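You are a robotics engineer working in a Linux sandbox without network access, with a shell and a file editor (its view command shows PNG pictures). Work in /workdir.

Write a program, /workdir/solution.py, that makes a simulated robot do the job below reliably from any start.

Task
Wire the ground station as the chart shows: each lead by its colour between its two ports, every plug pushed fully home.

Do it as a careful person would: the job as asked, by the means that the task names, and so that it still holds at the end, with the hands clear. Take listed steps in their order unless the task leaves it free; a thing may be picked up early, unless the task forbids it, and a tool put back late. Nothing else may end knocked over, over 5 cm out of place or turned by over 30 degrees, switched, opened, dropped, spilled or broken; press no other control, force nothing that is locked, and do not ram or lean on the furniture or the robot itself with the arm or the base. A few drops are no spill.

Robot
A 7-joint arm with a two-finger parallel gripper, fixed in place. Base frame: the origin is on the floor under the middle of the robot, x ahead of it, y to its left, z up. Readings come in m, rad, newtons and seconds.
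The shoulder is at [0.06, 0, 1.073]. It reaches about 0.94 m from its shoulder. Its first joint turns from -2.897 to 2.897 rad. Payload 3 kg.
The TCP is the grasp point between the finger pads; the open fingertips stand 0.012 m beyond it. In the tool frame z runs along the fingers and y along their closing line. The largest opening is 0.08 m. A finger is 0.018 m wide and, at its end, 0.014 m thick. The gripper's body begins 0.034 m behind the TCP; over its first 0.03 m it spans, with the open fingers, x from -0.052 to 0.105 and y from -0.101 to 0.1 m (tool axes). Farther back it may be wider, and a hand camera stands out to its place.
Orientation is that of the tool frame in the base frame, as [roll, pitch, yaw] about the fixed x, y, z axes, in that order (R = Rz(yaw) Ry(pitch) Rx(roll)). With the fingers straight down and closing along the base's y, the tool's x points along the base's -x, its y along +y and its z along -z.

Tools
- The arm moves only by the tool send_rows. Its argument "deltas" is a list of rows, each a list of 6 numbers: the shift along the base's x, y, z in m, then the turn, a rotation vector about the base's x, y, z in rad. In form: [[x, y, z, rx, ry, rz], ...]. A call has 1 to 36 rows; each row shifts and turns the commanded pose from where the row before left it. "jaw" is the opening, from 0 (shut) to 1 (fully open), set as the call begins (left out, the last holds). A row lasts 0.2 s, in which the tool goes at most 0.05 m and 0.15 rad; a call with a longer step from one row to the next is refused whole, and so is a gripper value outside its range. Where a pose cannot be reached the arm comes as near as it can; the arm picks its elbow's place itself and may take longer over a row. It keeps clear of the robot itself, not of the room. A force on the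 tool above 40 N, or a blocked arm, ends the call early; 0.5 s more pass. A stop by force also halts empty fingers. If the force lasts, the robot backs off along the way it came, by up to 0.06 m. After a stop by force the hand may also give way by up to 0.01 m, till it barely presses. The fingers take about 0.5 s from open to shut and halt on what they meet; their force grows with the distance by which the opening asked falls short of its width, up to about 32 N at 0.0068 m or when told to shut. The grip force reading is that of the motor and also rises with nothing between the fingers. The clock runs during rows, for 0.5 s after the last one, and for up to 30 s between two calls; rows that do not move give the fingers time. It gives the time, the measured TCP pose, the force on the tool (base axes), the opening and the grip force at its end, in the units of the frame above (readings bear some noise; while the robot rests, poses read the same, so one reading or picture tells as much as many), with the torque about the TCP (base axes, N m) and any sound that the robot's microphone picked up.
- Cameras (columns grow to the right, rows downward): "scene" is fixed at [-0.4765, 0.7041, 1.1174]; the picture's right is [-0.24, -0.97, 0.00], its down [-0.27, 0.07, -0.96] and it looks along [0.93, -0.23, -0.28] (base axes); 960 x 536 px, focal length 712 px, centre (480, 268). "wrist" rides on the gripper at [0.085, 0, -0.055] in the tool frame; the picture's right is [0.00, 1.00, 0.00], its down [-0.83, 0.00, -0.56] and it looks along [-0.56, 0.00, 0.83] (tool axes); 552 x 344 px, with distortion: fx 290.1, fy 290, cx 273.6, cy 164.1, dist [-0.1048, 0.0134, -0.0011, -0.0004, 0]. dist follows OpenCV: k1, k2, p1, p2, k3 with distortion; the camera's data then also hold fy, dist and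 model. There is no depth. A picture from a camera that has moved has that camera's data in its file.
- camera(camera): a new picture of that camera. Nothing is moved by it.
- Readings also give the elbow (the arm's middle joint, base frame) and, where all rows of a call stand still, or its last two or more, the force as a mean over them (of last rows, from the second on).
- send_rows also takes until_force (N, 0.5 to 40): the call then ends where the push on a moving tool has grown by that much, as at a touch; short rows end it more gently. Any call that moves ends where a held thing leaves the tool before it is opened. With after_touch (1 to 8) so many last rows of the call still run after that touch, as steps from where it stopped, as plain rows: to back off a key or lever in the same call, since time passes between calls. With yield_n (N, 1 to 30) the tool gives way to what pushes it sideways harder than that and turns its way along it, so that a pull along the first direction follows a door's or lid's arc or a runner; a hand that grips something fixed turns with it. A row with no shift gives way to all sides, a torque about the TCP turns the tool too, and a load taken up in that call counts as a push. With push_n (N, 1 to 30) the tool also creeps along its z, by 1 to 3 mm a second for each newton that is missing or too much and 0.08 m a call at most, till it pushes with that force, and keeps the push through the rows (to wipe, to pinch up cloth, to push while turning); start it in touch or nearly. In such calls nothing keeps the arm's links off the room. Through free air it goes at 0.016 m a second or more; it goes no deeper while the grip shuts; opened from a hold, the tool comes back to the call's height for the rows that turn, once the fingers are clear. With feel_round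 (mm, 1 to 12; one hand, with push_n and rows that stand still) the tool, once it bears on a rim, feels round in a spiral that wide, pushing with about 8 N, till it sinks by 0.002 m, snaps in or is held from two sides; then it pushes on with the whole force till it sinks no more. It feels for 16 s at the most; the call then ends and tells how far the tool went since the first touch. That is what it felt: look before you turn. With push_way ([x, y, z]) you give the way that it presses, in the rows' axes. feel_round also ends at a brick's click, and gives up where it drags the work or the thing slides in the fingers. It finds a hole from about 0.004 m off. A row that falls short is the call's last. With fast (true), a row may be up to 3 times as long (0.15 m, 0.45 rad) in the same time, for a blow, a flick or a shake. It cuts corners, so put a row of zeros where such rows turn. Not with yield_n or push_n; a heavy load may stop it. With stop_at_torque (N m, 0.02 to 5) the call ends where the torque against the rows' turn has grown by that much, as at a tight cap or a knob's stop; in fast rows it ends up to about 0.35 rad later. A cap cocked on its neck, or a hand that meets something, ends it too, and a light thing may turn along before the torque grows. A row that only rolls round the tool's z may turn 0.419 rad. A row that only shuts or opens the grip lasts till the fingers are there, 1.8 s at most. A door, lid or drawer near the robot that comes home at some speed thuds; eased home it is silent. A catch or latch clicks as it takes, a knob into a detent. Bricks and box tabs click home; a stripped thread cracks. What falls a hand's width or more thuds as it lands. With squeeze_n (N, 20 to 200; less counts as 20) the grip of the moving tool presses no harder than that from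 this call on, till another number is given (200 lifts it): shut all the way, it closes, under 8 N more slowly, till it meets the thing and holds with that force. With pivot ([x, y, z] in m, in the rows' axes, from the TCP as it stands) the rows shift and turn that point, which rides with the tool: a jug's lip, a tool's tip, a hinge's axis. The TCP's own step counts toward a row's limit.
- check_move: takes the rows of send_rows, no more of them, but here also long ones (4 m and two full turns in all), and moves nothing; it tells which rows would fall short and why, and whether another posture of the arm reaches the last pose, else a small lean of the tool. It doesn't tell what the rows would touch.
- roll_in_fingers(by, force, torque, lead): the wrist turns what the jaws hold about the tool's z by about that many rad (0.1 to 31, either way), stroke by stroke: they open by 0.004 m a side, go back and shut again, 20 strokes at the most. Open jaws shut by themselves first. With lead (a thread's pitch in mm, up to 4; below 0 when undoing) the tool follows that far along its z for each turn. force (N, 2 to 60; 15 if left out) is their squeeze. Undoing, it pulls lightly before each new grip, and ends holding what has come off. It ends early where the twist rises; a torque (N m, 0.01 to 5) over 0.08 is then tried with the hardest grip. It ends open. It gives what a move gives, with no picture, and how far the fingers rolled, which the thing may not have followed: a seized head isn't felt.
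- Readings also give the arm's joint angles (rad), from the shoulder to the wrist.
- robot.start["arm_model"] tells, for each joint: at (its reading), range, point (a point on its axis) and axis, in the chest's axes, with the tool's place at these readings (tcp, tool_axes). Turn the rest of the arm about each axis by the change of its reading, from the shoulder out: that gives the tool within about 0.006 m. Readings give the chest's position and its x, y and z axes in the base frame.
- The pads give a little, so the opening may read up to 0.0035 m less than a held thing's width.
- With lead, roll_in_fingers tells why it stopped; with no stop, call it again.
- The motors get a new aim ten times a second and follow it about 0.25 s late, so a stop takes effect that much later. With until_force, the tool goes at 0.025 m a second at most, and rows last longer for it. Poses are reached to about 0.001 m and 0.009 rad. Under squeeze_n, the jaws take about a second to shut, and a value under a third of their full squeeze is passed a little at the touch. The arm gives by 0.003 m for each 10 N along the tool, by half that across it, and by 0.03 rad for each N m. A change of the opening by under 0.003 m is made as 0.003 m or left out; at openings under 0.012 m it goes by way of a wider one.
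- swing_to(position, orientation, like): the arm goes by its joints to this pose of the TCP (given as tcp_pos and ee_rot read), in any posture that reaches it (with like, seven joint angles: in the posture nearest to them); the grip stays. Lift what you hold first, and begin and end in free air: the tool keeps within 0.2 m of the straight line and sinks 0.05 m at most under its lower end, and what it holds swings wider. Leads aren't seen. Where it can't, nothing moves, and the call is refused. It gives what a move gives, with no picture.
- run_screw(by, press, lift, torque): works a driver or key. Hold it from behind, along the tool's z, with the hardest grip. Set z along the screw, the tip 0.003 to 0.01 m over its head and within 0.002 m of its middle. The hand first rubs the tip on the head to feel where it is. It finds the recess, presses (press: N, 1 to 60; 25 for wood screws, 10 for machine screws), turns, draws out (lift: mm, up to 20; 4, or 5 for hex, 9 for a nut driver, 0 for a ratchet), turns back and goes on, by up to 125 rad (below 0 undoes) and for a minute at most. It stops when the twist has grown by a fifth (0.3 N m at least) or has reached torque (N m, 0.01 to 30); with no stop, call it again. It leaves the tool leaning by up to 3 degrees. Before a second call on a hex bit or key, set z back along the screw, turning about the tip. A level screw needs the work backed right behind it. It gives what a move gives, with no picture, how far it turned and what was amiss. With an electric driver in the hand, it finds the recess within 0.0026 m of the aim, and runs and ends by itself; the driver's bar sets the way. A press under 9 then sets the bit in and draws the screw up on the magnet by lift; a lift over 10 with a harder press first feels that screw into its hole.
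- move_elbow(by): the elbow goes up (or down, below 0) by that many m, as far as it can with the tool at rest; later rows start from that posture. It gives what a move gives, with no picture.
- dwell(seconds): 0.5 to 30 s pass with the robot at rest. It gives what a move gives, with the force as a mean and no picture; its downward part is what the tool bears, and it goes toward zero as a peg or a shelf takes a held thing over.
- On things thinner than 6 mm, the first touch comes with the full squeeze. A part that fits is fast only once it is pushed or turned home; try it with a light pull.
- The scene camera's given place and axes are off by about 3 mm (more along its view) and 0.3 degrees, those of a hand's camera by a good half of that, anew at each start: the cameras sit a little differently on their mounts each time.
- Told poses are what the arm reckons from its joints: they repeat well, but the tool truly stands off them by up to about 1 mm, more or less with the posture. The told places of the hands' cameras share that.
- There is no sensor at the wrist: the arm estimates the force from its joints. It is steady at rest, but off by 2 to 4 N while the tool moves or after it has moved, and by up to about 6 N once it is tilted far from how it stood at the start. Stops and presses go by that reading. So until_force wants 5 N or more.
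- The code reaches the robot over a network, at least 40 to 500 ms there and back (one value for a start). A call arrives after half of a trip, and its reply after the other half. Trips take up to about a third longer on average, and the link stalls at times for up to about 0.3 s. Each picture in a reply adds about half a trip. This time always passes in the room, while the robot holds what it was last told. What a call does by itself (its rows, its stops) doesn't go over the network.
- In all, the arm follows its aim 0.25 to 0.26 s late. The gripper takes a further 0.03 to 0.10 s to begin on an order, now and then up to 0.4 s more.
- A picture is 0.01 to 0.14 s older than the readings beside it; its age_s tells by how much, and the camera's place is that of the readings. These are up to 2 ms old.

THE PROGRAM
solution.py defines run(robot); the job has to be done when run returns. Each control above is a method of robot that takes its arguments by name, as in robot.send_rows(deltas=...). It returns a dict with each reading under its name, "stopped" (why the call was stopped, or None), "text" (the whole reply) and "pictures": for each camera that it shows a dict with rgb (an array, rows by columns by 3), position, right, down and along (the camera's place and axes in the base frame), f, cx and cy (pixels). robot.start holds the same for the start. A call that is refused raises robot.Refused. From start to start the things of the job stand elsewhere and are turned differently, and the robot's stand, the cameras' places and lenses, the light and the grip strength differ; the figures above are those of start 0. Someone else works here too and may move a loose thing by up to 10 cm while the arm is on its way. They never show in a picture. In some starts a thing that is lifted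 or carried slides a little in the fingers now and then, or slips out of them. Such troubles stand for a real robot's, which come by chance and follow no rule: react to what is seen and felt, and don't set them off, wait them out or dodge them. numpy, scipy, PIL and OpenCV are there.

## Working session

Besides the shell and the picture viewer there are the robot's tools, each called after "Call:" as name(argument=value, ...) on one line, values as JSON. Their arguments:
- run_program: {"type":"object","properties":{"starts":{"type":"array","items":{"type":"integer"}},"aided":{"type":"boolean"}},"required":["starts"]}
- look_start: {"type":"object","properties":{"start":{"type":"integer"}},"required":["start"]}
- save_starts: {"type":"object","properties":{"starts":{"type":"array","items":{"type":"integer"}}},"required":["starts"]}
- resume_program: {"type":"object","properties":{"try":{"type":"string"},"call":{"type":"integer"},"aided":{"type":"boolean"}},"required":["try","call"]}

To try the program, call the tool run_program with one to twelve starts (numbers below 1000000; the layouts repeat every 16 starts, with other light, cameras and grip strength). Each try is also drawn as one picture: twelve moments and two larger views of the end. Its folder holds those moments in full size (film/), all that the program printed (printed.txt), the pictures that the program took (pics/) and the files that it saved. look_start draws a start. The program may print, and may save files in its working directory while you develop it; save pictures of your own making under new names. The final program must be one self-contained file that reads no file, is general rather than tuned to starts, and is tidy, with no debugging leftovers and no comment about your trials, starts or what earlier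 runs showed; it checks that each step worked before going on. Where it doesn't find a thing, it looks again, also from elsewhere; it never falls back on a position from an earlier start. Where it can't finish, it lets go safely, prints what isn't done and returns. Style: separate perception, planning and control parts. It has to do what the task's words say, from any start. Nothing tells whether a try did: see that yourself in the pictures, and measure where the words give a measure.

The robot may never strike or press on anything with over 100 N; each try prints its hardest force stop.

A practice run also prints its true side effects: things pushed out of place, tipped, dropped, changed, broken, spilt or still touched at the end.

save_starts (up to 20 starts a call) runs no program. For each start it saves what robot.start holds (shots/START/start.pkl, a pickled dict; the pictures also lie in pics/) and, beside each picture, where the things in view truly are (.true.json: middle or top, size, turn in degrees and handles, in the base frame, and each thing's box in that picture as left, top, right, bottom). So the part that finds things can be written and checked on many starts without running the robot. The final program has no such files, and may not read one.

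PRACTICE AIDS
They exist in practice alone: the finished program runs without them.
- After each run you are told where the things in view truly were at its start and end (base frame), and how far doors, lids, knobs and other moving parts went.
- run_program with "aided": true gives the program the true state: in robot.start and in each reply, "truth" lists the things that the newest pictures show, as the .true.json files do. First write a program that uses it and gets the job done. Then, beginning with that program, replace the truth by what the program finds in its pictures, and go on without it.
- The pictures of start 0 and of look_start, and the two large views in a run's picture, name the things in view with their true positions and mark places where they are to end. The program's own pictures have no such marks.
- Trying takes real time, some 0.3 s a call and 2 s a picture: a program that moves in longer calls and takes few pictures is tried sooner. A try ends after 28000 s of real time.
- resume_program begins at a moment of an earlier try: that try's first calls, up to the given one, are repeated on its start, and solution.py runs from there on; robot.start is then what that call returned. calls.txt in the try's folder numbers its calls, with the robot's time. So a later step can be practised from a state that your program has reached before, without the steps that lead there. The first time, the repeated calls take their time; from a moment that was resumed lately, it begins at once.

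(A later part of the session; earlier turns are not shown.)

```bash
cd /workdir && cat src/g_job.py
```

```text
# ======================================================================================
# Control: the job
# ======================================================================================

class GiveUp(Exception):
    """The job can't go on; the text says why."""


# Places for the hand: right, out and up from the first port's foot; turn from the row's heading; tilt.
CLEAR_PLACE = (ROW_LENGTH / 2, 0.22, 0.35, 0.0, -0.1)
ROW_VIEWS = ((0.276, 0.2, 0.25, 0.0, 0.35), (0.276, 0.16, 0.3, 0.0, 0.2), (0.25, 0.24, 0.32, 0.0, 0.3))
CALIBRATION_VIEWS = (
    (0.10, 0.11, 0.13, 0.6, 0.3), (0.024, 0.08, 0.09, 0.0, 0.2), (0.12, 0.08, 0.16, -0.5, -0.1),
    (0.182, 0.08, 0.09, 0.0, 0.2), (0.358, 0.08, 0.09, 0.0, 0.2), (0.43, 0.08, 0.16, 0.6, -0.1),
    (0.528, 0.08, 0.09, 0.0, 0.2), (0.42, 0.11, 0.13, -0.45, 0.3))
CHART_VIEWS = ((0.24, 0.07, 0.42, 0.0, 0.55), (0.2, 0.05, 0.38, 0.0, 0.6), (0.28, 0.12, 0.45, 0.0, 0.55),
               (0.24, 0.09, 0.33, 0.0, 0.7))
SURVEY_VIEWS = tuple((right, 0.185, 0.22, 0.0, -0.3) for right in (-0.09, 0.115, 0.32, 0.525))
SEARCH_VIEWS = ((-0.2, 0.27, 0.24, 0.3, -0.3), (-0.05, 0.14, 0.2, 0.0, -0.35), (0.1, 0.27, 0.24, 0.0, -0.4),
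                (0.15, 0.09, 0.18, 0.0, -0.4), (0.33, 0.09, 0.18, 0.0, -0.4), (0.38, 0.27, 0.24, 0.0, -0.4),
                (0.56, 0.14, 0.22, 0.0, -0.35))
SNAG_FORCE = 7
LEAST_GRIP = 0.0105         # a smaller opening shows that no plug is in the fingers
RELEASE_OPENING = 0.04      # wide enough for a plug that its cord turns not to wedge between the fingers
MOST_STEPS = 45


def row_pose(row, right, out, up, yaw, tilt):
    return Pose(row.at(right, out, up), row.yaw + yaw, tilt)


class Job:
    def __init__(self, robot):
        self.arm = Arm(robot)
        self.row = None
        self.station = None
        self.planner = None

    @property
    def room(self):
        return self.planner.room

    def sight(self):
        return Sight(self.arm.look(), self.station, [self.planner.seated_plug(n) for n in self.planner.seated])

    def height_of(self, pose):
        return pose.position[2] - self.row.origin[2]

    def at_height(self, pose, height):
        return pose.shifted((height - self.height_of(pose)) * UP)

    def rise(self, pose):
        """Takes the empty hand straight up; a cord that catches on a finger is shed by dipping and stepping aside."""
        arm = self.arm
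        for aside in (-self.row.ahead, self.row.right, -2 * self.row.right):
            if arm.move(pose, until_force=2 * SNAG_FORCE) or not arm.reading["stopped"]:
                return
            LOG('NOTE shed',round(self.height_of(arm.aim),3))  #DBG
            dipped = self.at_height(arm.aim, max(self.height_of(arm.aim) - 0.04, CARRY_HEIGHT))
            arm.move(dipped, dipped.shifted(0.03 * aside), until_force=SNAG_FORCE)
            pose = self.at_height(arm.aim, self.height_of(pose))
        arm.move(pose)

    def go_over(self, pose, height=0.16, jaw=1):
        """Takes the empty hand to a pose at no less than the height; a posture that bars the way is mended."""
        arm = self.arm
        for attempt in range(2):
            raised = [self.at_height(p, height) for p in (arm.aim, pose) if self.height_of(p) < height]
            if self.height_of(arm.aim) < height:
                self.rise(raised.pop(0))
            if attempt or arm.elbow_lean > 1.0:
                arm.move(row_pose(self.row, *CLEAR_PLACE))
                arm.swing(row_pose(self.row, *CLEAR_PLACE))
            if arm.move(*raised, pose, step=0.049, jaw=jaw):
                return True
        return False

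    def go_to_view(self, place, height=0.16):
        return self.go_over(drawn_within_reach(row_pose(self.row, *place)), height)

    # ----- looking

    def sight_row(self):
        """The row of devices, roughly: from the fixed camera, or else from the hand's as the arm turns about."""
        arm = self.arm
        row = find_row(View.of(arm.robot.start["pictures"]["scene"]))
        for bearing in (0.0, 0.7, 1.4, -0.7, -1.4):
            if row:
                break
            arm.move(Pose(SHOULDER + 0.4 * heading(bearing), bearing, 0.3), jaw=1)
            row = find_row(arm.look())
        if not row:
            raise GiveUp("the devices were not found")
        return row

    def measure_station(self):
        arm, self.row = self.arm, self.sight_row()
        for place in ROW_VIEWS:
            self.go_to_view(place)
            views = [arm.raw_look()]
            row = find_row(views[0])
            if not row:
                continue
            station = place_devices(views[0], row)
            self.row = station.row
            for close_place in CALIBRATION_VIEWS:
                self.go_to_view(close_place, 0.08)
                views.append(arm.raw_look())
            for reach in (0.012, 0.003):
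                station, arm.mount, counts = adjust(views, station, arm.mount, reach)
            LOG('station',(arm.mount*1e3).round(1),round(station.bench_z,4),counts); STATE.update(mount=arm.mount,stands=[(s.origin,s.yaw) for s in station.stands])  #DBG
            if min(counts) >= 2:
                self.station, self.row = station, station.row
                return
        raise GiveUp("the ports could not be measured")

    def read_wiring(self):
        for place in CHART_VIEWS:
            self.go_to_view(place)
            wiring = read_chart(self.arm.look(), self.station)
            LOG('chart',wiring)  #DBG
            if wiring:
                self.planner = Planner(self.station, wiring)
                return
        raise GiveUp("the chart could not be read")

    def survey(self, places):
        """The bench with its loose plugs, seen from these places; ports seen empty count as free again."""
        planner, sights = self.planner, []
        for place in places[::-1] if self.row.local(self.arm.aim.position)[0] > ROW_LENGTH / 2 else places:
            self.go_to_view(place)
            sights.append(self.sight())
        bench = BenchMap(sights, self.station)
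        emptied = {n for n in planner.seated if bench.shows_empty(self.station.ports[n], planner.wiring[n])}
        planner.seated -= emptied
        for colour in COLOURS:
            bench.find_plugs(colour, len(planner.free_ports(colour)))
        LOG('== map',len(MAPS),10-len(planner.seated),' '.join(p.colour[0]+SHOW(self.station,p) for p in bench.loose)); MAPS.append(bench); emptied and LOG('NOTE emptied',emptied)  #DBG
        return bench

    def look_closer(self, bench, step):
        """Goes over the step's plug and plans its grasp anew; None if the plug isn't as it seemed."""
        if not self.go_over(step.grasp.pose.shifted(0.07 * UP), jaw=0.6):
            return None
        if step.plug.seat:
            return step
        sight = self.sight()
        plug = fit_lying_plug([sight] + bench.sights_of(step.plug.centre)[:2], step.plug, self.station.bench_z)
        plug = fit_plug([sight], plug)
        LOG(' closer',SHOW(self.station,plug),((plug.centre-step.plug.centre)*1e3).round(1),VERSUS(plug.colour,plug.centre,plug.axes))  #DBG
        if plug.match < 0.55:
            return None
        port = None if step.port is None else self.station.ports[step.port]
        grasp = plan_grasp(self.room, bench, plug, port, max(step.grasp.cost, GRASP_LIMIT) + 1)
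        return grasp and replace(step, plug=plug, grasp=grasp)

    def inspect_seats(self):
        """The plugs that aren't seen to be home, as how far each stands out by its port's number."""
        ports, proud = self.station.ports, {}
        for stand, kind in zip(self.station.stands, DEVICE_TYPES):
            self.go_to_view((kind.middle, 0.045, 0.13, 0.0, -0.35))
            sight = self.sight()
            for number in self.planner.seated:
                if abs(stand.local(ports[number].centre)[0]) < kind.width / 2:
                    by, match = stand_out(sight, self.planner.seated_plug(number))
                    LOG('insp',f'{number}:{by*1e3:.1f}/{match*100:.0f}')  #DBG
                    if by > 0.002 or match < 0.4:
                        proud[number] = np.clip(by, 0, ports[number].pin)
        return proud

    # ----- handling a plug

    def take(self, grasp):
        """Shuts the fingers at the grasp; says whether they hold a plug alone. If not they are open again."""
        arm, above = self.arm, grasp.landing.shifted(0.035 * UP)
        LOG(' grasp',round(grasp.cost,2),np.round([grasp.pose.yaw-self.station.row.yaw,grasp.pose.tilt,grasp.pose.roll],2),round(self.height_of(grasp.pose),4))  #DBG
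        if not (arm.move(above, step=0.012, jaw=grasp.opening / FULL_OPENING) and arm.settle(above, 0.001)):
            return False
        if arm.touch_down(0.035) > 0.005:
            return False
        grasp.run_in and LOG('NOTE run-in',round(grasp.run_in,3),round(grasp.cost,1))  #DBG
        if grasp.run_in and not arm.move(arm.aim.shifted(-grasp.run_in * heading(arm.aim.yaw)), until_force=SNAG_FORCE):
            return False
        arm.set_opening(0)
        if LEAST_GRIP < arm.opening < (0.017 if grasp.cost < 1 else 0.0142):
            return True
        arm.set_opening(max(grasp.opening, arm.opening + 0.006))
        return False

    def carry(self, *poses):
        """Moves with a plug in the fingers; stops short and says so if its cord catches or it slips out."""
        arm = self.arm
        for pose in poses:
            free = arm.force
            for attempt in itertools.count():
                arrived = arm.move(pose, until_force=SNAG_FORCE)
                if arm.opening < LEAST_GRIP:
                    return False
                if arrived:
                    break
                if np.linalg.norm(arm.force - free) > SNAG_FORCE - 1.5 or attempt == 4:
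                    return False
            if 0.55 < arm.elbow_lean < np.pi / 2:
                arm.raise_elbow()
            if self.height_of(pose) > 0.2: LOG('  high',(self.row.local(pose.position)*1e3).round(),round(pose.tilt,2)); STATE.get('peek') and arm.robot.camera(camera='scene')  #DBG
        return True

    def in_lane(self, pose):
        """The pose moved to the height and the lane in which plugs are carried."""
        outward = -max(CARRY_LANE - self.row.local(pose.position)[1], 0) * self.row.ahead
        return self.at_height(pose, CARRY_HEIGHT).shifted(outward)

    def lift(self):
        return self.carry(self.arm.aim.shifted(0.012 * UP), self.in_lane(self.arm.aim))

    def put_down(self, bench, step):
        """Lays the held plug in the step's berth, drawing it backward at the last so that it lies straight.

        Next to a loose mate it is first raised, which gathers the cord in from where it trails.
        """
        arm, mate = self.arm, step.mate
        rest = plan_rest(self.room, bench, step, arm.aim.position)
        route = plan_route(bench, step, rest.position)[1]
        LOG('NOTE rest',(self.station.row.local(rest.position)[:2]*1e3).round(),'HOIST' if route else '')  #DBG
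        over = self.at_height(rest, CARRY_HEIGHT).shifted(0.02 * self.row.ahead)
        slack = 0 if route or not mate or mate.seat else TAUT_SPAN - 0.1 - np.linalg.norm(mate.centre - rest.position)
        gather = [self.at_height(over, slack), over] if slack > 2 * CARRY_HEIGHT else []
        if not self.carry(*route, over, *gather, rest.shifted(0.012 * UP)) and arm.opening > LEAST_GRIP:
            self.carry(self.at_height(replace(rest, position=arm.aim.position), self.height_of(rest) + 0.012))
        if arm.opening > LEAST_GRIP:
            arm.touch_down(0.011)
        arm.set_opening(RELEASE_OPENING)

    def bring_before(self, home, port, route):
        """Carries the plug along the route and down to just before the port, from above the cords that bow there."""
        ahead = heading(port.yaw)
        lane = self.at_height(Pose(home.position - 0.1 * ahead, home.yaw, TRAVEL_TILT), APPROACH_HEIGHT)
        ready = home.shifted(-(port.pin + 0.005) * ahead)
        over = self.at_height(ready, APPROACH_HEIGHT - 0.01).shifted(-0.012 * ahead)
        return (self.carry(*route, lane, over, ready.shifted(0.004 * (UP - ahead)), ready)
                and self.arm.settle(ready, 0.0004, ahead))

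    def straighten(self, home, port, force):
        """Pushes on while tipping the hand about the port's mouth, back toward the port's axis.

        A plug that has pitched in the fingers jams in the port, and its pin leads the hand up or down from that axis.
        """
        pose, face = self.arm.pose, Stand(port.centre, port.yaw)
        by = np.clip((pose.position - home.position)[2] / 0.02, -0.06, 0.06)
        if not self.room.admits(replace(home, tilt=pose.tilt + by), GRIP_OPENING, 0.0015):
            by = 0.0
        self.arm.press_turning(face.ahead, force, by * face.right, port.centre)
        LOG('NOTE rock',round(by,3))  #DBG

    def push_home(self, home, port):
        """Pushes the held plug into the port; says whether it snapped home there."""
        arm, ahead = self.arm, heading(port.yaw)

        def gap():
            LOG('  at',(Stand(home.position,port.yaw).local(arm.pose.position)*1e3).round(1),(arm.force@Stand(home.position,port.yaw).axes).round(1),np.round(arm.reading.get('mean force',0),1))  #DBG
            return (home.position - arm.pose.position) @ ahead

        def snapped():
            return arm.sounds.rfind("snap") > arm.sounds.rfind("pop")

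        arm.sounds = ""
        arm.move(arm.aim.shifted((gap() + 0.001) * ahead), until_force=7)
        gap()  #DBG
        arm.press(ahead, 20, rows=8)
        if gap() > port.pin - 0.003 and not snapped():
            arm.relax()
            arm.press(ahead, 20, feel_round=4)
        for force in (24, 30, 30):
            if gap() < port.pin - 0.002 and not snapped():
                self.straighten(home, port, force)
        gap()  #DBG
        arm.relax()
        LOG(' done',snapped(),arm.sounds,round(gap(),4))  #DBG
        return snapped() and gap() < 0.008

    def draw_back(self, port):
        self.arm.move(self.arm.aim.shifted(-(port.pin + 0.01) * heading(port.yaw)), step=0.008)

    def let_go_in(self, port):
        self.arm.set_opening(GRIP_OPENING)
        self.arm.move(self.arm.aim.shifted(0.04 * UP - 0.01 * heading(port.yaw)), step=0.02)

    def plug_in(self, bench, step):
        """Puts the plug just taken in the step's port and lets go; if it won't go in, it is laid down nearby."""
        arm, port = self.arm, self.station.ports[step.port]
        home = seat_pose(self.room, Hold.taken(step.plug, arm.pose), port)
        route = plan_route(bench, step, port.centre)[1]
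        LOG(' hold',HOLD(Hold.taken(step.plug, arm.pose),arm.pose)); route and LOG('NOTE HOIST',(self.row.local(route[2].position)[:2]*1e3).round())  #DBG
        if step.plug.seat:
            self.draw_back(port)
        if self.lift() and home and self.bring_before(home, port, route):
            if self.push_home(home, port):
                self.planner.note_seated(step.port)
                self.let_go_in(port)
                return
            self.draw_back(port)
        LOG(' REFUSED',arm.opening)  #DBG
        if arm.opening > LEAST_GRIP:
            self.carry(self.in_lane(arm.aim))
            self.put_down(bench, replace(step, mate=step.mate and step.mate.seat and step.mate, mate_to=None))

    def carry_out(self, bench, planned):
        """Does one step. Whatever comes of it, the hand is empty afterward."""
        planner = self.planner
        planner.tries[planned.plug.colour] += 1
        step = self.look_closer(bench, planned)
        if not (step and self.take(step.grasp)):
            planner.misses.append(planned.plug.centre)
            LOG(' MISS')  #DBG
        elif step.port is None:
            self.lift()
            self.put_down(bench, step)
        else:
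            planner.seated.discard(step.port)
            self.plug_in(bench, step)

    def press_again(self, number, standing_out):
        """Takes a plug that stands out of its port where it is, and pushes it home."""
        port = self.station.ports[number]
        home = grasp_in_port(self.planner.room_without(number), self.planner.wiring[number], port)
        if home:
            grasp = replace(home, pose=home.pose.shifted(-standing_out * heading(port.yaw)))
            if self.go_over(grasp.pose.shifted(0.06 * UP), jaw=0.4) and self.take(grasp):
                self.push_home(home.pose, port)
                self.let_go_in(port)

    # ----- the whole job

    def find_step(self):
        """The bench and the next step, or None when every port has its plug.

        With no good step in sight it looks again from elsewhere, and only then takes a way round.
        """
        planner = self.planner
        for places in (SURVEY_VIEWS, SEARCH_VIEWS):
            bench = self.survey(places)
            if not planner.open_leads():
                return bench, None
            step = planner.next_step(bench)
            if step:
                return bench, step
        step = planner.way_round(bench)
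        LOG('NOTE way round')  #DBG
        if not step:
            raise GiveUp("no plug that is still loose can be taken")
        return bench, step

    def wire(self):
        presses = Counter()
        for _ in range(MOST_STEPS):
            bench, step = self.find_step()
            if step:
                LOG(' choices',[(step.plug.colour,int(1e3*self.station.row.local(step.plug.centre)[0]),step.port,0,round(float(step.grasp.cost),1))])  #DBG
                self.carry_out(bench, step)
                continue
            proud = self.inspect_seats()
            if not proud:
                return
            if all(presses[number] >= 2 for number in proud):
                raise GiveUp("pressing again did not help at " + ", ".join(self.station.ports[n].name for n in proud))
            presses.update(list(proud))
            for number, by in proud.items():
                self.press_again(number, by)
        raise GiveUp("too many steps came to nothing")

    def withdraw(self):
        """Lets go of anything still held, low over the bench, and takes the hand clear."""
        arm = self.arm
        if self.row:
            if arm.reading["grasp_force"] > 5 and LEAST_GRIP < arm.opening < GRIP_OPENING - 0.003:
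                arm.touch_down(self.height_of(arm.aim) - FINGER_TIP - 0.003)
                arm.set_opening(RELEASE_OPENING)
            self.go_to_view(CLEAR_PLACE)

    def undone(self):
        if not self.planner:
            return "no lead is plugged in"
        missing = [f"no {self.planner.wiring[number]} plug in {port.name}"
                   for number, port in enumerate(self.station.ports) if number not in self.planner.seated]
        return "; ".join(missing) or "not every plug is seen to be fully home"


def run(robot):
    job = Job(robot)
    STATE['job'] = job  #DBG
    try:
        job.measure_station()
        job.read_wiring()
        job.wire()
        print("All five leads are wired as the chart shows.")
    except (GiveUp, robot.Refused) as trouble:
        print(f"Not finished, as {trouble}: {job.undone()}.")
    with contextlib.suppress(robot.Refused):
        job.withdraw()
```

```bash
cd /workdir && cat src/a_base.py src/f_arm.py
```

```text
"""Wires the ground station: reads the chart, then plugs in each lead, plug by plug.

The file has four parts: geometry, perception, planning and control.
Lengths are in metres and angles in radians, in the robot's base frame unless said otherwise.
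"""
import contextlib
import itertools
from collections import Counter
from dataclasses import astuple, dataclass, replace
from functools import cached_property

import cv2
import numpy as np
from scipy.ndimage import gaussian_filter1d, map_coordinates
from scipy.optimize import least_squares
from scipy.spatial.transform import Rotation

# ======================================================================================
# Geometry: the measures of the things, frames and cameras
# ======================================================================================

UP = np.array([0.0, 0.0, 1.0])
COLOURS = ("red", "green", "blue", "yellow", "white")


@dataclass(frozen=True)
class DeviceType:
    name: str
    shade: int      # channel in case_masks: blue, red or dark
    middle: float   # usual place along the row, from the first port
    width: float
    depth: float
    ports: tuple    # (label, offset to the right of the middle, length of the pin that it takes)


POWER_PIN, VIDEO_PIN = 0.009, 0.013
DEVICE_TYPES = (
    DeviceType("receiver", 0, 0.024, 0.108, 0.072, (("POWER", -0.024, POWER_PIN), ("OUT", 0.024, VIDEO_PIN))),
    DeviceType("hub", 1, 0.182, 0.148, 0.082,
               (("9 V", -0.046, POWER_PIN), ("5 V", 0.0, POWER_PIN), ("12 V", 0.046, POWER_PIN))),
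    DeviceType("recorder", 2, 0.358, 0.148, 0.076,
               (("POWER", -0.046, POWER_PIN), ("IN", 0.0, VIDEO_PIN), ("OUT", 0.046, VIDEO_PIN))),
    DeviceType("monitor", 2, 0.528, 0.136, 0.058, (("POWER", -0.024, POWER_PIN), ("IN", 0.024, VIDEO_PIN))),
)
ROW_LENGTH = 0.552      # first port to last port
CASE_HEIGHT = 0.066
PORT_HEIGHT = 0.036
USUAL_BENCH_Z = 0.74    # first guess only; the bench's height is measured

BODY_LENGTH, BODY_WIDTH = 0.028, 0.013      # a plug's grip
RELIEF_LENGTH = 0.011                       # the cone between grip and cord
CORD_LENGTH = 0.42


def unit(v):
    return v / np.linalg.norm(v)


def heading(yaw):
    return np.array([np.cos(yaw), np.sin(yaw), 0.0])


def wrap(angle):
    return (angle + np.pi) % (2 * np.pi) - np.pi


def turn(vector):
    return Rotation.from_rotvec(vector).as_matrix()


TOOL_TO_LEVEL = np.diag([-1.0, 1.0, -1.0])


@dataclass(frozen=True)
class Pose:
    """The TCP with the fingers down, tipped by tilt toward yaw and rolled about that heading.

    The camera trails behind. The yaw is not wrapped, so it also says which way round the wrist has gone.
    """
    position: np.ndarray
    yaw: float
    tilt: float
    roll: float = 0.0

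    @classmethod
    def of(cls, reading, near_yaw):
        level = Rotation.from_euler("xyz", reading["ee_rot"]).as_matrix() @ TOOL_TO_LEVEL
        yaw, roll, pitch = Rotation.from_matrix(level).as_euler("ZXY")
        return cls(np.array(reading["tcp_pos"]), near_yaw + wrap(yaw - near_yaw), -pitch, roll)

    @cached_property
    def axes(self):
        """The hand's forward, left and up; up runs from the fingertips to the wrist."""
        return Rotation.from_euler("ZXY", [self.yaw, self.roll, -self.tilt]).as_matrix()

    def shifted(self, by):
        return replace(self, position=self.position + by)

    def angle_to(self, other):
        return abs(other.yaw - self.yaw) + np.hypot(other.tilt - self.tilt, other.roll - self.roll)

    def toward(self, other, share):
        return Pose(*(a + share * (b - a) for a, b in zip(astuple(self), astuple(other))))


@dataclass(frozen=True)
class Stand:
    """An upright frame on the bench: right along a face, out from it toward the robot, and up."""
    origin: np.ndarray
    yaw: float      # the heading into the face

    @property
    def ahead(self):
        return heading(self.yaw)

    @property
    def right(self):
        return np.cross(self.ahead, UP)

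    @cached_property
    def axes(self):
        return np.column_stack([self.right, -self.ahead, UP])

    def at(self, right, out, up):
        return self.origin + np.stack(np.broadcast_arrays(right, out, up), -1) @ self.axes.T

    def local(self, points):
        return (points - self.origin) @ self.axes


@dataclass
class View:
    """A picture with its camera. The axes' columns are right, down and along."""
    rgb: np.ndarray
    position: np.ndarray
    axes: np.ndarray
    focal: np.ndarray
    centre: np.ndarray
    dist: np.ndarray
    hand: tuple = None      # (pose, opening) for the wrist camera

    @classmethod
    def of(cls, picture, hand=None):
        axes = np.column_stack([picture["right"], picture["down"], picture["along"]])
        return cls(np.ascontiguousarray(picture["rgb"]), np.array(picture["position"], float), axes,
                   np.array([picture["f"], picture.get("fy", picture["f"])]),
                   np.array([picture["cx"], picture["cy"]]), np.array(picture.get("dist", [0.0] * 5), float), hand)

    def corrected(self, mount):
        """The view with the camera shifted and turned on its mount by six numbers in its own axes."""
        return replace(self, position=self.position + self.axes @ mount[:3], axes=self.axes @ turn(mount[3:]))

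    def project(self, points):
        """Pixels of the points; those behind the camera or far outside its field land far off the picture."""
        p = (np.asarray(points) - self.position) @ self.axes
        depth = np.maximum(p[..., 2], 1e-4)
        x, y = p[..., 0] / depth, p[..., 1] / depth
        k1, k2, p1, p2, k3 = self.dist
        r2 = x * x + y * y
        gain = 1 + r2 * (k1 + r2 * (k2 + r2 * k3))
        bent = np.stack([x * gain + 2 * p1 * x * y + p2 * (r2 + 2 * x * x),
                         y * gain + p1 * (r2 + 2 * y * y) + 2 * p2 * x * y], -1)
        return np.clip(bent * self.focal + self.centre, -5000, 5000)

    def rays(self, pixels):
        flat = ((np.asarray(pixels, float) - self.centre) / self.focal).reshape(-1, 1, 2)
        xy = cv2.undistortPoints(flat, np.eye(3), self.dist).reshape(-1, 2)
        return (np.column_stack([xy, np.ones(len(xy))]) @ self.axes.T).reshape(np.shape(pixels)[:-1] + (3,))

    def on_level(self, pixels, z):
        rays = self.rays(pixels)
        return self.position + rays * ((z - self.position[2]) / rays[..., 2:])

    def shows(self, point, margin):
        u, v = self.project(point)
        return margin < u < self.rgb.shape[1] - margin and margin < v < self.rgb.shape[0] - margin

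    def sample(self, image, points, mode=cv2.INTER_LINEAR):
        """The image's values at a grid of points; zero outside the picture."""
        uv = self.project(points).astype(np.float32)
        return cv2.remap(image, uv[..., 0], uv[..., 1], mode)


def lattice(low, high, step):
    axes = [np.linspace(a, b, max(1, int(np.ceil((b - a) / step)) + 1)) for a, b in zip(low, high)]
    return np.stack(np.meshgrid(*axes), -1).reshape(-1, 3)


def box_corners(low, high):
    return np.array(list(itertools.product(*zip(low, high))))


def paint_hull(mask, view, points):
    cv2.fillConvexPoly(mask, cv2.convexHull(np.rint(view.project(points)).astype(np.int32)), 1)


# ======================================================================================
# Control: the arm
# ======================================================================================

STILL = np.zeros(6)
FULL_OPENING = 0.08
GIVE = 0.00015      # metres per newton across the tool


class Arm:
    """The robot's controls, with the commanded pose kept track of and the wrist camera's mount applied."""

    def __init__(self, robot):
        self.robot = robot
        self.reading = robot.start
        self.aim = Pose.of(self.reading, 0.0)
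        self.mount = np.zeros(6)
        self.sounds = ""

    @property
    def pose(self):
        return Pose.of(self.reading, self.aim.yaw)

    @property
    def opening(self):
        return self.reading["gripper_width"]

    @property
    def force(self):
        return np.array(self.reading["contact_force"])

    def send(self, rows, end, **options):
        """Sends rows that lead to the pose end; says whether they all ran.

        Stops and presses shift the commanded pose, so the aim is then taken anew from the readings.
        """
        self.reading = self.robot.send_rows(deltas=[[float(v) for v in row] for row in rows], **options)
        self.sounds += str(self.reading.get("heard") or "")
        self.aim = end
        cut_short = bool(self.reading["stopped"]) or "out of reach" in self.reading["text"]
        if cut_short or "push_n" in options or not self.is_at(end):
            self.aim = self.pose
        LOG(' send',len(rows),{k:round(v,2) for k,v in options.items() if k not in('push_way','pivot')},'t',self.reading['time_s'],'err',((self.pose.position-end.position)*1e3).round(1),round(self.pose.angle_to(end),3),'F',self.force.round(1),'w',self.opening,self.reading.get('heard') or '',(self.reading['stopped'] or '')[:150],'q',np.round(self.reading['joint angles'],1),self.reading.get('out of reach, approached as far as the arm can') and 'SHORT '+self.reading.get('out of reach, approached as far as the arm can') or '')  #DBG
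        return not cut_short

    @property
    def elbow_lean(self):
        """How far the upper arm has rolled from the posture with the elbow upright."""
        return abs(self.reading["joint angles"][2])

    def raise_elbow(self):
        """Brings the elbow back up with the tool at rest, before its drift runs the shoulder into its stops."""
        with contextlib.suppress(self.robot.Refused):
            self.reading = self.robot.move_elbow(by=0.3)
        LOG('NOTE elbow',np.round(self.reading['joint angles'][:3],1))  #DBG

    def swing(self, pose):
        """Goes to the pose by the joints, into the posture with the elbow upright; stays put if there is no way."""
        bearing = bearing_of(pose.position)
        angles = Rotation.from_matrix(pose.axes @ TOOL_TO_LEVEL).as_euler("xyz")
        with contextlib.suppress(self.robot.Refused):
            self.reading = self.robot.swing_to(position=pose.position.tolist(), orientation=angles.tolist(),
                                               like=[bearing, -0.3, 0.0, 2.4, 0.0, 1.1, bearing - pose.yaw])
            self.aim = Pose.of(self.reading, pose.yaw)
        LOG('NOTE swing',np.round(self.reading['joint angles'],1),self.reading['stopped'])  #DBG

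    def is_at(self, pose):
        return np.linalg.norm(self.pose.position - pose.position) < 0.004 and self.pose.angle_to(pose) < 0.035

    def move(self, *poses, step=0.04, **options):
        """Goes through the poses in straight lines; says whether it got there without a stop."""
        path = [self.aim]
        for pose in poses:
            last = path[-1]
            distance = np.linalg.norm(pose.position - last.position)
            count = int(np.ceil(max(distance / step, last.angle_to(pose) / 0.14, 1)))
            path += [last.toward(pose, (k + 1) / count) for k in range(count)]
        rows = [np.append(b.position - a.position, Rotation.from_matrix(b.axes @ a.axes.T).as_rotvec())
                for a, b in zip(path, path[1:])]
        for k in range(0, len(rows), 36):
            if not self.send(rows[k:k + 36], path[min(k + 36, len(rows))], **options):
                return False
        return True

    def settle(self, pose, tolerance, free_way=np.zeros(3)):
        """Takes out what the arm falls short of a pose by, but not along free_way; says whether it is there."""
        for _ in range(4):
            error = pose.position - self.pose.position
            error -= (error @ free_way) * free_way
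            if np.linalg.norm(error) < tolerance and self.is_at(pose):
                break
            if not self.move(replace(pose, position=self.aim.position + 0.8 * error) if self.is_at(pose) else pose):
                break
        return self.is_at(pose)

    def touch_down(self, by, force=7):
        """Goes down by so much or till it bears on something; returns how far short it stayed."""
        goal = self.aim.shifted(-by * UP)
        for _ in range(3):
            before = self.force[2]
            if self.move(goal, until_force=force) or self.force[2] - before > 3:
                break
        return self.pose.position[2] - goal.position[2]

    def relax(self):
        """Backs off by as much as the arm is sprung."""
        self.move(self.aim.shifted(GIVE * self.force))
        self.aim = self.pose

    def set_opening(self, opening):
        self.send([STILL], self.aim, jaw=opening / FULL_OPENING)

    def press(self, way, force, rows=3, **options):
        """Creeps along a way till the tool pushes with the force."""
        self.send([STILL] * rows, self.aim, push_n=force, push_way=way.tolist(), **options)

    def press_turning(self, way, force, rotation, centre):
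        """Presses along a way while the tool turns by a rotation vector about a point."""
        self.send([np.append(np.zeros(3), rotation / 2)] * 2 + [STILL] * 7, self.aim, push_n=force,
                  push_way=way.tolist(), pivot=(centre - self.pose.position).tolist())

    def raw_look(self):
        reply = self.robot.camera(camera="wrist")
        TRUTH[:] = reply.get('truth') or []; PICS.append(dict(reply['pictures']['wrist'],rgb=None,hand=(astuple(self.pose),self.opening))); LOG('  pic',len(PICS)-1)  #DBG
        return View.of(reply["pictures"]["wrist"], (self.pose, self.opening))

    def look(self):
        return self.raw_look().corrected(self.mount)
```

```bash
cd /workdir && cat src/d_leads.py src/c_chart.py
```

```text
# ======================================================================================
# Perception: the leads
# ======================================================================================

@dataclass(frozen=True)
class Plug:
    """A plug by the middle of its grip; yaw and pitch give the way that its pin points."""
    colour: str
    centre: np.ndarray
    yaw: float
    pitch: float = 0.0
    roll: float = 0.0
    match: float = 0.0      # how well its outline covers what the pictures show, up to 1
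    seat: Port = None

    @cached_property
    def axes(self):
        return Rotation.from_euler("ZYX", [self.yaw, -self.pitch, self.roll]).as_matrix()

    def along(self, distance):
        return self.centre + distance * self.axes[:, 0]

    @classmethod
    def seated(cls, colour, port):
        return cls(colour, port.centre - heading(port.yaw) * BODY_LENGTH / 2, port.yaw, seat=port)


def plug_parts():
    """Grip and cone, then the rooms that pin and cord may take, as the corners of convex pieces in the plug's axes."""
    half, flat, back = BODY_WIDTH / 2, BODY_WIDTH / 2 - 0.0015, -BODY_LENGTH / 2
    section = [(a * p, b * q) for a in (-1, 1) for b in (-1, 1) for p, q in ((half, flat), (flat, half))]
    angles = np.arange(12) * np.pi / 6

    def ring(x, radius):
        return [(x, radius * np.cos(a), radius * np.sin(a)) for a in angles]

    tail = back - RELIEF_LENGTH
    return [np.array([(x, y, z) for x in (back, -back) for y, z in section]),
            np.array(ring(back, 0.0044) + ring(tail, 0.003)),
            np.array(ring(-back + 0.001, 0.003) + ring(-back + VIDEO_PIN, 0.003)),
            np.array(ring(tail, 0.003) + ring(tail - 0.012, 0.006))]


GRIP, CONE, PIN_ROOM, CORD_ROOM = plug_parts()
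PLUG_TOP = np.vstack([lattice((*GRIP.min(0)[:2], BODY_WIDTH / 2), GRIP.max(0), 0.007),
                      lattice((CONE[:, 0].min(), -0.003, 0.003), PIN_ROOM.max(0), 0.007)])


class Sight:
    """A wrist view sorted by colour: a share per lead colour, the bare wood, and what hides the bench."""

    def __init__(self, view, station, seated=()):
        self.view = view
        self.fingers = finger_mask(view)
        cases = [np.zeros_like(self.fingers) for _ in DEVICE_TYPES]
        for mask, kind, stand in zip(cases, DEVICE_TYPES, station.stands):
            corners = box_corners((-kind.width / 2, -kind.depth, 0), (kind.width / 2, 0, CASE_HEIGHT))
            paint_hull(mask, view, stand.at(*corners.T))
        receiver, hub, every_case = (cv2.dilate(m, np.ones((3, 3))) > 0 for m in (*cases[:2], np.max(cases, 0)))
        plugged = np.zeros_like(self.fingers)
        for plug, part in itertools.product(seated, (GRIP, CONE)):
            paint_hull(plugged, view, plug.centre + 1.15 * part @ plug.axes.T)
        self.cases = every_case
        self.hidden = every_case | (self.fingers > 0) | (plugged > 0)
        self.lookalikes = {"blue": receiver, "red": hub, "white": every_case}
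        colour = log_colour(cv2.GaussianBlur(view.rgb.astype(np.float32), (0, 0), 0.6))
        woody = (abs(colour[..., 0] - 0.26) < 0.2) & (abs(colour[..., 1] - 0.42) < 0.2) & ~self.hidden
        wood = np.median(colour[woody], 0) if woody.sum() > 500 else np.array([0.25, 0.38, 4.8], np.float32)
        redness, yellowness, brightness = np.moveaxis(colour - wood, 2, 0)
        self.wood = (abs(redness) < 0.16) & (abs(yellowness - 1.3 * redness) < 0.16) & ~self.hidden
        weight = self.wood.astype(np.float32)
        light = cv2.blur(weight * brightness, (41, 41)) / (cv2.blur(weight, (41, 41)) + 0.02)
        coolness = -(redness + yellowness) / 2
        blue = ramp(coolness, 0.38, 0.56) * ramp(-yellowness, 0.3, 0.45)
        green = ramp(-redness, 0.2, 0.5) * ramp(yellowness - 0.5 * redness, 0.0, 0.2)
        tinted = cv2.dilate(np.maximum(blue, green), np.ones((3, 3)))
        self.shares = {
            "red": ramp(redness - 0.4 * yellowness, 0.25, 0.6), "green": green, "blue": blue,
            "yellow": ramp(yellowness - 1.5 * redness, 0.2, 0.5) * ramp(yellowness, 0.1, 0.25) * (1 - tinted),
            "white": ramp(coolness, 0.07, 0.19) * ramp(brightness - light, -0.15, 0.1) * (1 - tinted)}

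    def others(self, colour):
        return np.max([share for c, share in self.shares.items() if c != colour], 0)

    def telling(self, colour):
        """Where the picture tells whether the colour's lead is there: not behind fingers, leads or its like."""
        covered = (cv2.dilate(self.others(colour) * ~self.cases, np.ones((3, 3))) > 0.5) & (self.shares[colour] < 0.8)
        return ~(covered | (self.fingers > 0) | self.lookalikes.get(colour, False))


def outline_distance(view, centre, axes, pixels, parts=(GRIP, CONE)):
    """Signed distance in pixels from a plug's outline, negative inside."""
    distances = []
    for part in parts:
        corners = view.project(centre + part @ axes.T)
        hull = corners[cv2.convexHull(corners.astype(np.float32), returnPoints=False).ravel()]
        edges = np.roll(hull, -1, 0) - hull
        normals = np.column_stack([edges[:, 1], -edges[:, 0]]) / (np.linalg.norm(edges, axis=1)[:, None] + 1e-9)
        distances.append((pixels @ normals.T - (hull * normals).sum(1)).max(1))
    return np.min(distances, 0)


def fit_outline(sights, colour, place, spread, margins):
    """Fits the numbers of place(numbers) -> (centre, axes), each near zero by its spread, to the colour seen.

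    Returns the numbers and the worst overlap of outline and colour over the sights.
    """
    numbers = np.zeros(len(spread))
    known = [sight.telling(colour) for sight in sights]
    for margin in margins:
        centre, axes = place(numbers)
        patches = []
        for sight, usable in zip(sights, known):
            scale = sight.view.focal[0] / np.linalg.norm(centre - sight.view.position)
            rows, columns = np.nonzero(usable)
            pixels = np.column_stack([columns, rows]).astype(float)
            pixels = pixels[abs(pixels - sight.view.project(centre)).max(1) < 0.055 * scale]
            pixels = pixels[outline_distance(sight.view, centre, axes, pixels) < margin * scale + 1.5]
            unsure = (CORD_ROOM, PIN_ROOM) if colour == "white" else (CORD_ROOM,)
            pixels = pixels[(outline_distance(sight.view, centre, axes, pixels, unsure) > 0)
                            | (outline_distance(sight.view, centre, axes, pixels) < -1.5)]
            seen = sight.shares[colour][pixels[:, 1].astype(int), pixels[:, 0].astype(int)]
            patches.append((sight.view, pixels, seen, max(1.5, 0.6 * margin * scale)))

        def covers(v):
            return [np.clip(0.5 - outline_distance(view, *place(v), pixels) / soft, 0, 1)
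                    for view, pixels, _, soft in patches]

        def residuals(u):
            return np.concatenate([cover - patch[2] for cover, patch in zip(covers(u * spread), patches)] + [u])

        numbers = spread * least_squares(lambda u: residuals(u - 1), numbers / spread + 1, diff_step=0.01,
                                         max_nfev=12, ftol=1e-3).x - spread
    overlaps = [np.minimum(cover, seen).sum() / np.maximum(cover, seen).sum() if cover.sum() > 40 else 0.0
                for cover, (_, _, seen, _) in zip(covers(numbers), patches)]
    return numbers, min(overlaps)


def fit_plug(sights, plug, spread=(0.01, 0.01, 0.0002, 0.5, 0.001, 0.001)):
    """The plug's place, yaw, pitch and roll refined on the sights; by default it only slides and turns."""
    def moved(v):
        return Plug(plug.colour, plug.centre + v[:3], plug.yaw + v[3], plug.pitch + v[4], plug.roll + v[5])

    numbers, match = fit_outline(sights, plug.colour, lambda v: (moved(v).centre, moved(v).axes), np.array(spread),
                                 (0.006, 0.002))
    return replace(moved(numbers), match=match)


def fit_lying_plug(sights, plug, bench_z):
    """The plug flat on the bench, unless the sights together show that it lies on something."""
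    flat = fit_plug(sights, Plug(plug.colour, np.append(plug.centre[:2], bench_z + BODY_WIDTH / 2), plug.yaw))
    if flat.match > 0.82 or len(sights) < 2:
        return flat
    raised = fit_plug(sights, plug, (0.01, 0.01, 0.003, 0.5, 0.04, 0.04))
    return raised if raised.match > flat.match + 0.06 and raised.centre[2] > flat.centre[2] else flat


def stand_out(sight, plug):
    """How far a plug in a port stands out from home, and how well that agrees with the sight."""
    def drawn_out(v):
        return plug.along(-v[0]) + plug.axes[:, 1] * v[1], plug.axes

    numbers, match = fit_outline([sight], plug.colour, drawn_out, np.array([0.004, 0.0005]), (0.008, 0.003))
    return numbers[0], match


def plug_kernels(cell):
    """Filters that answer to a plug seen from above, one for each of 24 headings in the map's plane."""
    ticks = np.arange(-14, 15) * cell
    right, out = np.meshgrid(ticks, ticks)
    kernels = {}
    for angle in np.arange(24) * np.pi / 12:
        x, y = -right * np.sin(angle) - out * np.cos(angle), abs(right * np.cos(angle) - out * np.sin(angle))
        body, cone = (abs(x) < 0.013) & (y < 0.0062), (x < -0.015) & (x > -0.025) & (y < 0.003)
        beside = (abs(x) < 0.024) & (y > 0.0095) & (y < 0.0135)
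        front = (x > 0.017) & (x < 0.025) & (y < 0.004)
        kernels[angle] = (0.85 * body / body.sum() + 0.15 * cone / cone.sum()
                          - 0.4 * beside / beside.sum() - 0.25 * front / front.sum()).astype(np.float32)
    return kernels


class BenchMap:
    """The bench before the row, seen from above and pieced together from several sights."""
    CELL, LEFT = 0.002, -0.30

    def __init__(self, sights, station):
        self.sights, self.row = sights, station.row
        self.loose = []     # the plugs found lying on it
        right, out = np.meshgrid(np.arange(self.LEFT, 0.80, self.CELL), np.arange(0, 0.44, self.CELL))
        low, high = self.row.at(right, out, 0.003), self.row.at(right, out, 0.011)
        nearest = np.full(right.shape, np.inf)
        self.shares = {colour: np.zeros(right.shape, np.float32) for colour in COLOURS}
        self.solids = {colour: np.zeros(right.shape, np.float32) for colour in COLOURS}
        self.wood = np.zeros(right.shape, bool)
        for sight in sights:
            view = sight.view
            distance = np.linalg.norm(low - view.position, axis=2)
            use = (view.sample((~sight.hidden).astype(np.float32), low) > 0.99) & (distance < nearest)
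            nearest[use] = distance[use]
            self.wood[use] = view.sample(sight.wood.astype(np.float32), low)[use] > 0.5
            for colour, share in sight.shares.items():
                below = view.sample(share, low)
                self.shares[colour][use] = below[use]
                self.solids[colour][use] = np.minimum(below, view.sample(share, high))[use]
        wood = cv2.morphologyEx(self.wood.astype(np.uint8), cv2.MORPH_OPEN, np.ones((5, 5)))
        self.top = cv2.morphologyEx(wood, cv2.MORPH_CLOSE, np.ones((25, 25))).astype(np.float32)
        near_top = cv2.dilate(self.top, np.ones((5, 5)))
        self.shares["white"] *= near_top
        self.solids["white"] *= near_top

    def value(self, image, points):
        """The map image at the places under the points; zero off the map."""
        local = self.row.local(np.asarray(points))
        cells = ((local[..., :2] - (self.LEFT, 0)) / self.CELL).reshape(1, -1, 2).astype(np.float32)
        return cv2.remap(image, cells[..., 0], cells[..., 1], cv2.INTER_LINEAR).reshape(local.shape[:-1])

    def others(self, colour):
        return np.max([share for c, share in self.shares.items() if c != colour], 0)

    def occupied(self, colour, own_weight):
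        """Where there is no bare bench, the colour's own lead counting only by its weight."""
        own = cv2.dilate(self.shares[colour], np.ones((3, 3))) > 0.5
        return np.maximum(np.where(own, own_weight, ~self.wood), self.others(colour)).astype(np.float32)

    def touches_others(self, colour):
        """Whether the colour's lead lies on, under or against another one; specks such as pins don't count."""
        leads = {}
        for c, share in self.shares.items():
            _, labels, stats, _ = cv2.connectedComponentsWithStats((share > 0.7).astype(np.uint8))
            leads[c] = ((labels > 0) & (stats[labels, cv2.CC_STAT_AREA] > 25)).astype(np.uint8)
        return bool((cv2.dilate(leads.pop(colour), np.ones((5, 5))) & np.max(list(leads.values()), 0)).any())

    def sights_of(self, point):
        """The sights that show the point's surroundings, the nearest first."""
        showing = [s for s in self.sights if s.view.shows(point, 12)
                   and not s.view.sample(s.fingers, point[None, None], cv2.INTER_NEAREST).any()]
        return sorted(showing, key=lambda s: np.linalg.norm(s.view.position - point))

    def shows_empty(self, port, colour):
        """Whether the port is in plain sight without a plug of the colour in it."""
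        face = Stand(port.centre, port.yaw)
        mouth = face.at(*lattice((-0.004, 0, -0.004), (0.004, 0, 0.004), 0.001).T)[None]
        grip = face.at(*lattice((-0.004, 0.008, 0), (0.004, 0.026, 0), 0.002).T)[None]
        return any(s.view.sample(np.maximum(s.shares[colour], s.others(colour)), mouth).mean() < 0.5
                   and s.view.sample(s.shares[colour], grip).mean() < 0.8 for s in self.sights_of(port.centre)[:1])

    def clutter_round(self, plug):
        """A function that tells for points how much of any lead lies there, the plug itself left out."""
        sight = (self.sights_of(plug.centre) or self.sights)[0]
        own = np.zeros_like(sight.fingers)
        for part in (GRIP, CONE, PIN_ROOM):
            paint_hull(own, sight.view, plug.centre + part @ plug.axes.T)
        own = cv2.dilate(own, np.ones((5, 5))) > 0
        others = np.max([s * ~own if c in (plug.colour, "white") else s for c, s in sight.shares.items()], 0)
        others = (ramp(others, 0.35, 0.7) * ~sight.hidden).astype(np.float32)
        return lambda points: sight.view.sample(others, points[None])[0]

    def plugs_of(self, colour):
        return [plug for plug in self.loose if plug.colour == colour]

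    def tops_round(self, plug):
        """Points on the upper sides of the other loose plugs."""
        return np.reshape([p.centre + PLUG_TOP @ p.axes.T for p in self.loose
                           if np.linalg.norm(p.centre - plug.centre) > 0.01], (-1, 3))

    def find_plugs(self, colour, count):
        """Adds up to count plugs of the colour to the loose ones, the clearest first."""
        evidence = np.maximum(self.solids[colour], 0.35 * self.others(colour))
        kernels = plug_kernels(self.CELL)
        answers = np.array([cv2.filter2D(evidence, -1, k, borderType=cv2.BORDER_CONSTANT) for k in kernels.values()])
        best, plugs = answers.max(0), []
        for _ in range(count + 2 if count else 0):
            j, i = np.unravel_index(best.argmax(), best.shape)
            if best[j, i] < 0.4:
                break
            centre = self.row.at(self.LEFT + i * self.CELL, j * self.CELL, BODY_WIDTH / 2)
            yaw = self.row.yaw + list(kernels)[answers[:, j, i].argmax()]
            cv2.circle(best, (int(i), int(j)), 6, 0, -1)
            sights = self.sights_of(centre)[:2]
            if sights and all(np.linalg.norm(centre - p.along(-0.005)) > 0.02 or p.match < 0.6 for p in plugs):
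                plugs.append(max((fit_lying_plug(sights, Plug(colour, centre, yaw + flip), self.row.origin[2])
                                  for flip in (0, np.pi)), key=self.likelihood))
        kept = []
        for plug in sorted(plugs, key=self.likelihood, reverse=True):
            if plug.match > 0.5 and all(np.linalg.norm(plug.centre - p.centre) > 0.012 for p in kept):
                kept.append(plug)
        self.loose += kept[:count]

    def likelihood(self, plug):
        """The plug's match, raised where a cord leads on from its cone; that tells its front from its back."""
        yaws = plug.yaw + np.radians(np.arange(-40, 41, 4))
        rays = np.multiply.outer(np.arange(0.004, 0.03, 0.002), np.array([heading(yaw) for yaw in yaws]))
        evidence = np.maximum(self.shares[plug.colour], 0.5 * self.others(plug.colour))
        tail = plug.along(-BODY_LENGTH / 2 - RELIEF_LENGTH)
        return plug.match + 0.2 * self.value(evidence, tail - rays).mean(0).max()


@dataclass(frozen=True)
class Hold:
    """How a plug sits in the fingers: its middle from the TCP in the hand's axes, and its pitch in them."""
    colour: str
    offset: np.ndarray
    pitch: float

    @classmethod
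    def taken(cls, plug, pose):
        """The hold that comes of shutting the fingers at the pose: they centre the plug and turn it square."""
        forward, _, up = plug.axes[:, 0] @ pose.axes
        return cls(plug.colour, (plug.centre - pose.position) @ pose.axes * (1, 0, 1), np.arctan2(up, forward))

# ======================================================================================
# Perception: colours and the chart
# ======================================================================================

def log_colour(rgb):
    """Redness, yellowness and brightness on a log scale, where light and colour cast only add an offset."""
    r, g, b = np.moveaxis(np.log(rgb.astype(np.float32) + 6), -1, 0)
    return np.stack([r - g, g - b, (r + g + b) / 3], -1)


def ramp(value, low, high):
    return np.clip((value - low) / (high - low), 0, 1)


def largest_blob(mask, thickness):
    mask = cv2.morphologyEx(mask.astype(np.uint8), cv2.MORPH_CLOSE, np.ones((9, 9)))
    _, labels, stats, _ = cv2.connectedComponentsWithStats(
        cv2.morphologyEx(mask, cv2.MORPH_OPEN, np.ones((thickness, thickness))))
    return labels == 1 + stats[1:, cv2.CC_STAT_AREA].argmax() if len(stats) > 1 else None


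def read_chart(view, station):
    """The colour drawn at each port, left to right; None if the picture doesn't give a sound wiring.

    The chart draws the devices as panels in the row's order, with a line running down from each port.
    """
    right, rise = np.meshgrid(np.arange(-0.08, 0.60, 0.001), np.arange(0.28, 0.06, -0.001))
    card = log_colour(view.sample(view.rgb, station.row.at(right, -0.14 - 0.42 * rise, 0.09 + 0.9 * rise),
                                  cv2.INTER_CUBIC))
    blue_panel = largest_blob(card[..., 0] + card[..., 1] < -0.45, 15)
    red_panel = largest_blob(card[..., 0] > 0.45, 15)
    if blue_panel is None or red_panel is None:
        return None
    first, width = np.flatnonzero(blue_panel.any(0))[0], red_panel.any(0).sum()
    foot = int(np.median([np.flatnonzero(column)[-1] for column in red_panel.T if column.any()]))
    for slope, drop in itertools.product((0, 0.01, -0.01, 0.02, -0.02, 0.035, -0.035), (12, 9, 15)):
        columns = np.arange(first, min(first + int(4.3 * width), card.shape[1]))
        rows = foot + drop + np.rint(slope * (columns - first - 1.5 * width)).astype(int)
        line = np.mean([card[(rows + k).clip(0, len(card) - 1), columns] for k in range(-3, 4)], 0)
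        wiring = colours_along(line - np.median(line, 0))
        if wiring and all(len({port.pin for port, c in zip(station.ports, wiring) if c == colour}) == 1
                          for colour in COLOURS):
            return wiring
    return None


def colours_along(line):
    """The ten lines that a scan across the card meets, two of each colour; None if there aren't just those."""
    redness, yellowness, brightness = cv2.GaussianBlur(line[None], (0, 0), 1.2)[0].T
    outline = np.maximum(np.roll(brightness, 5), np.roll(brightness, -5))
    signals = {"red": redness / 0.9, "green": np.minimum(-redness / 0.6, yellowness / 0.3),
               "blue": np.minimum(-redness, -yellowness) / 0.4, "yellow": (yellowness - abs(redness)) / 0.6,
               "white": np.minimum(brightness / 0.12, (brightness - outline) / 0.15)}
    taken, found = np.zeros(len(line), bool), []
    for colour, signal in signals.items():
        strengths = []
        for _ in range(3):
            k = np.where(taken, -1, signal).argmax()
            strengths.append(signal[k])
            if len(strengths) < 3:
                found.append((k, colour))
                taken[max(k - 10, 0):k + 11] = True
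        if strengths[1] < 0.3 or strengths[2] > 0.6 * strengths[1]:
            return None
    return [colour for _, colour in sorted(found)]
```

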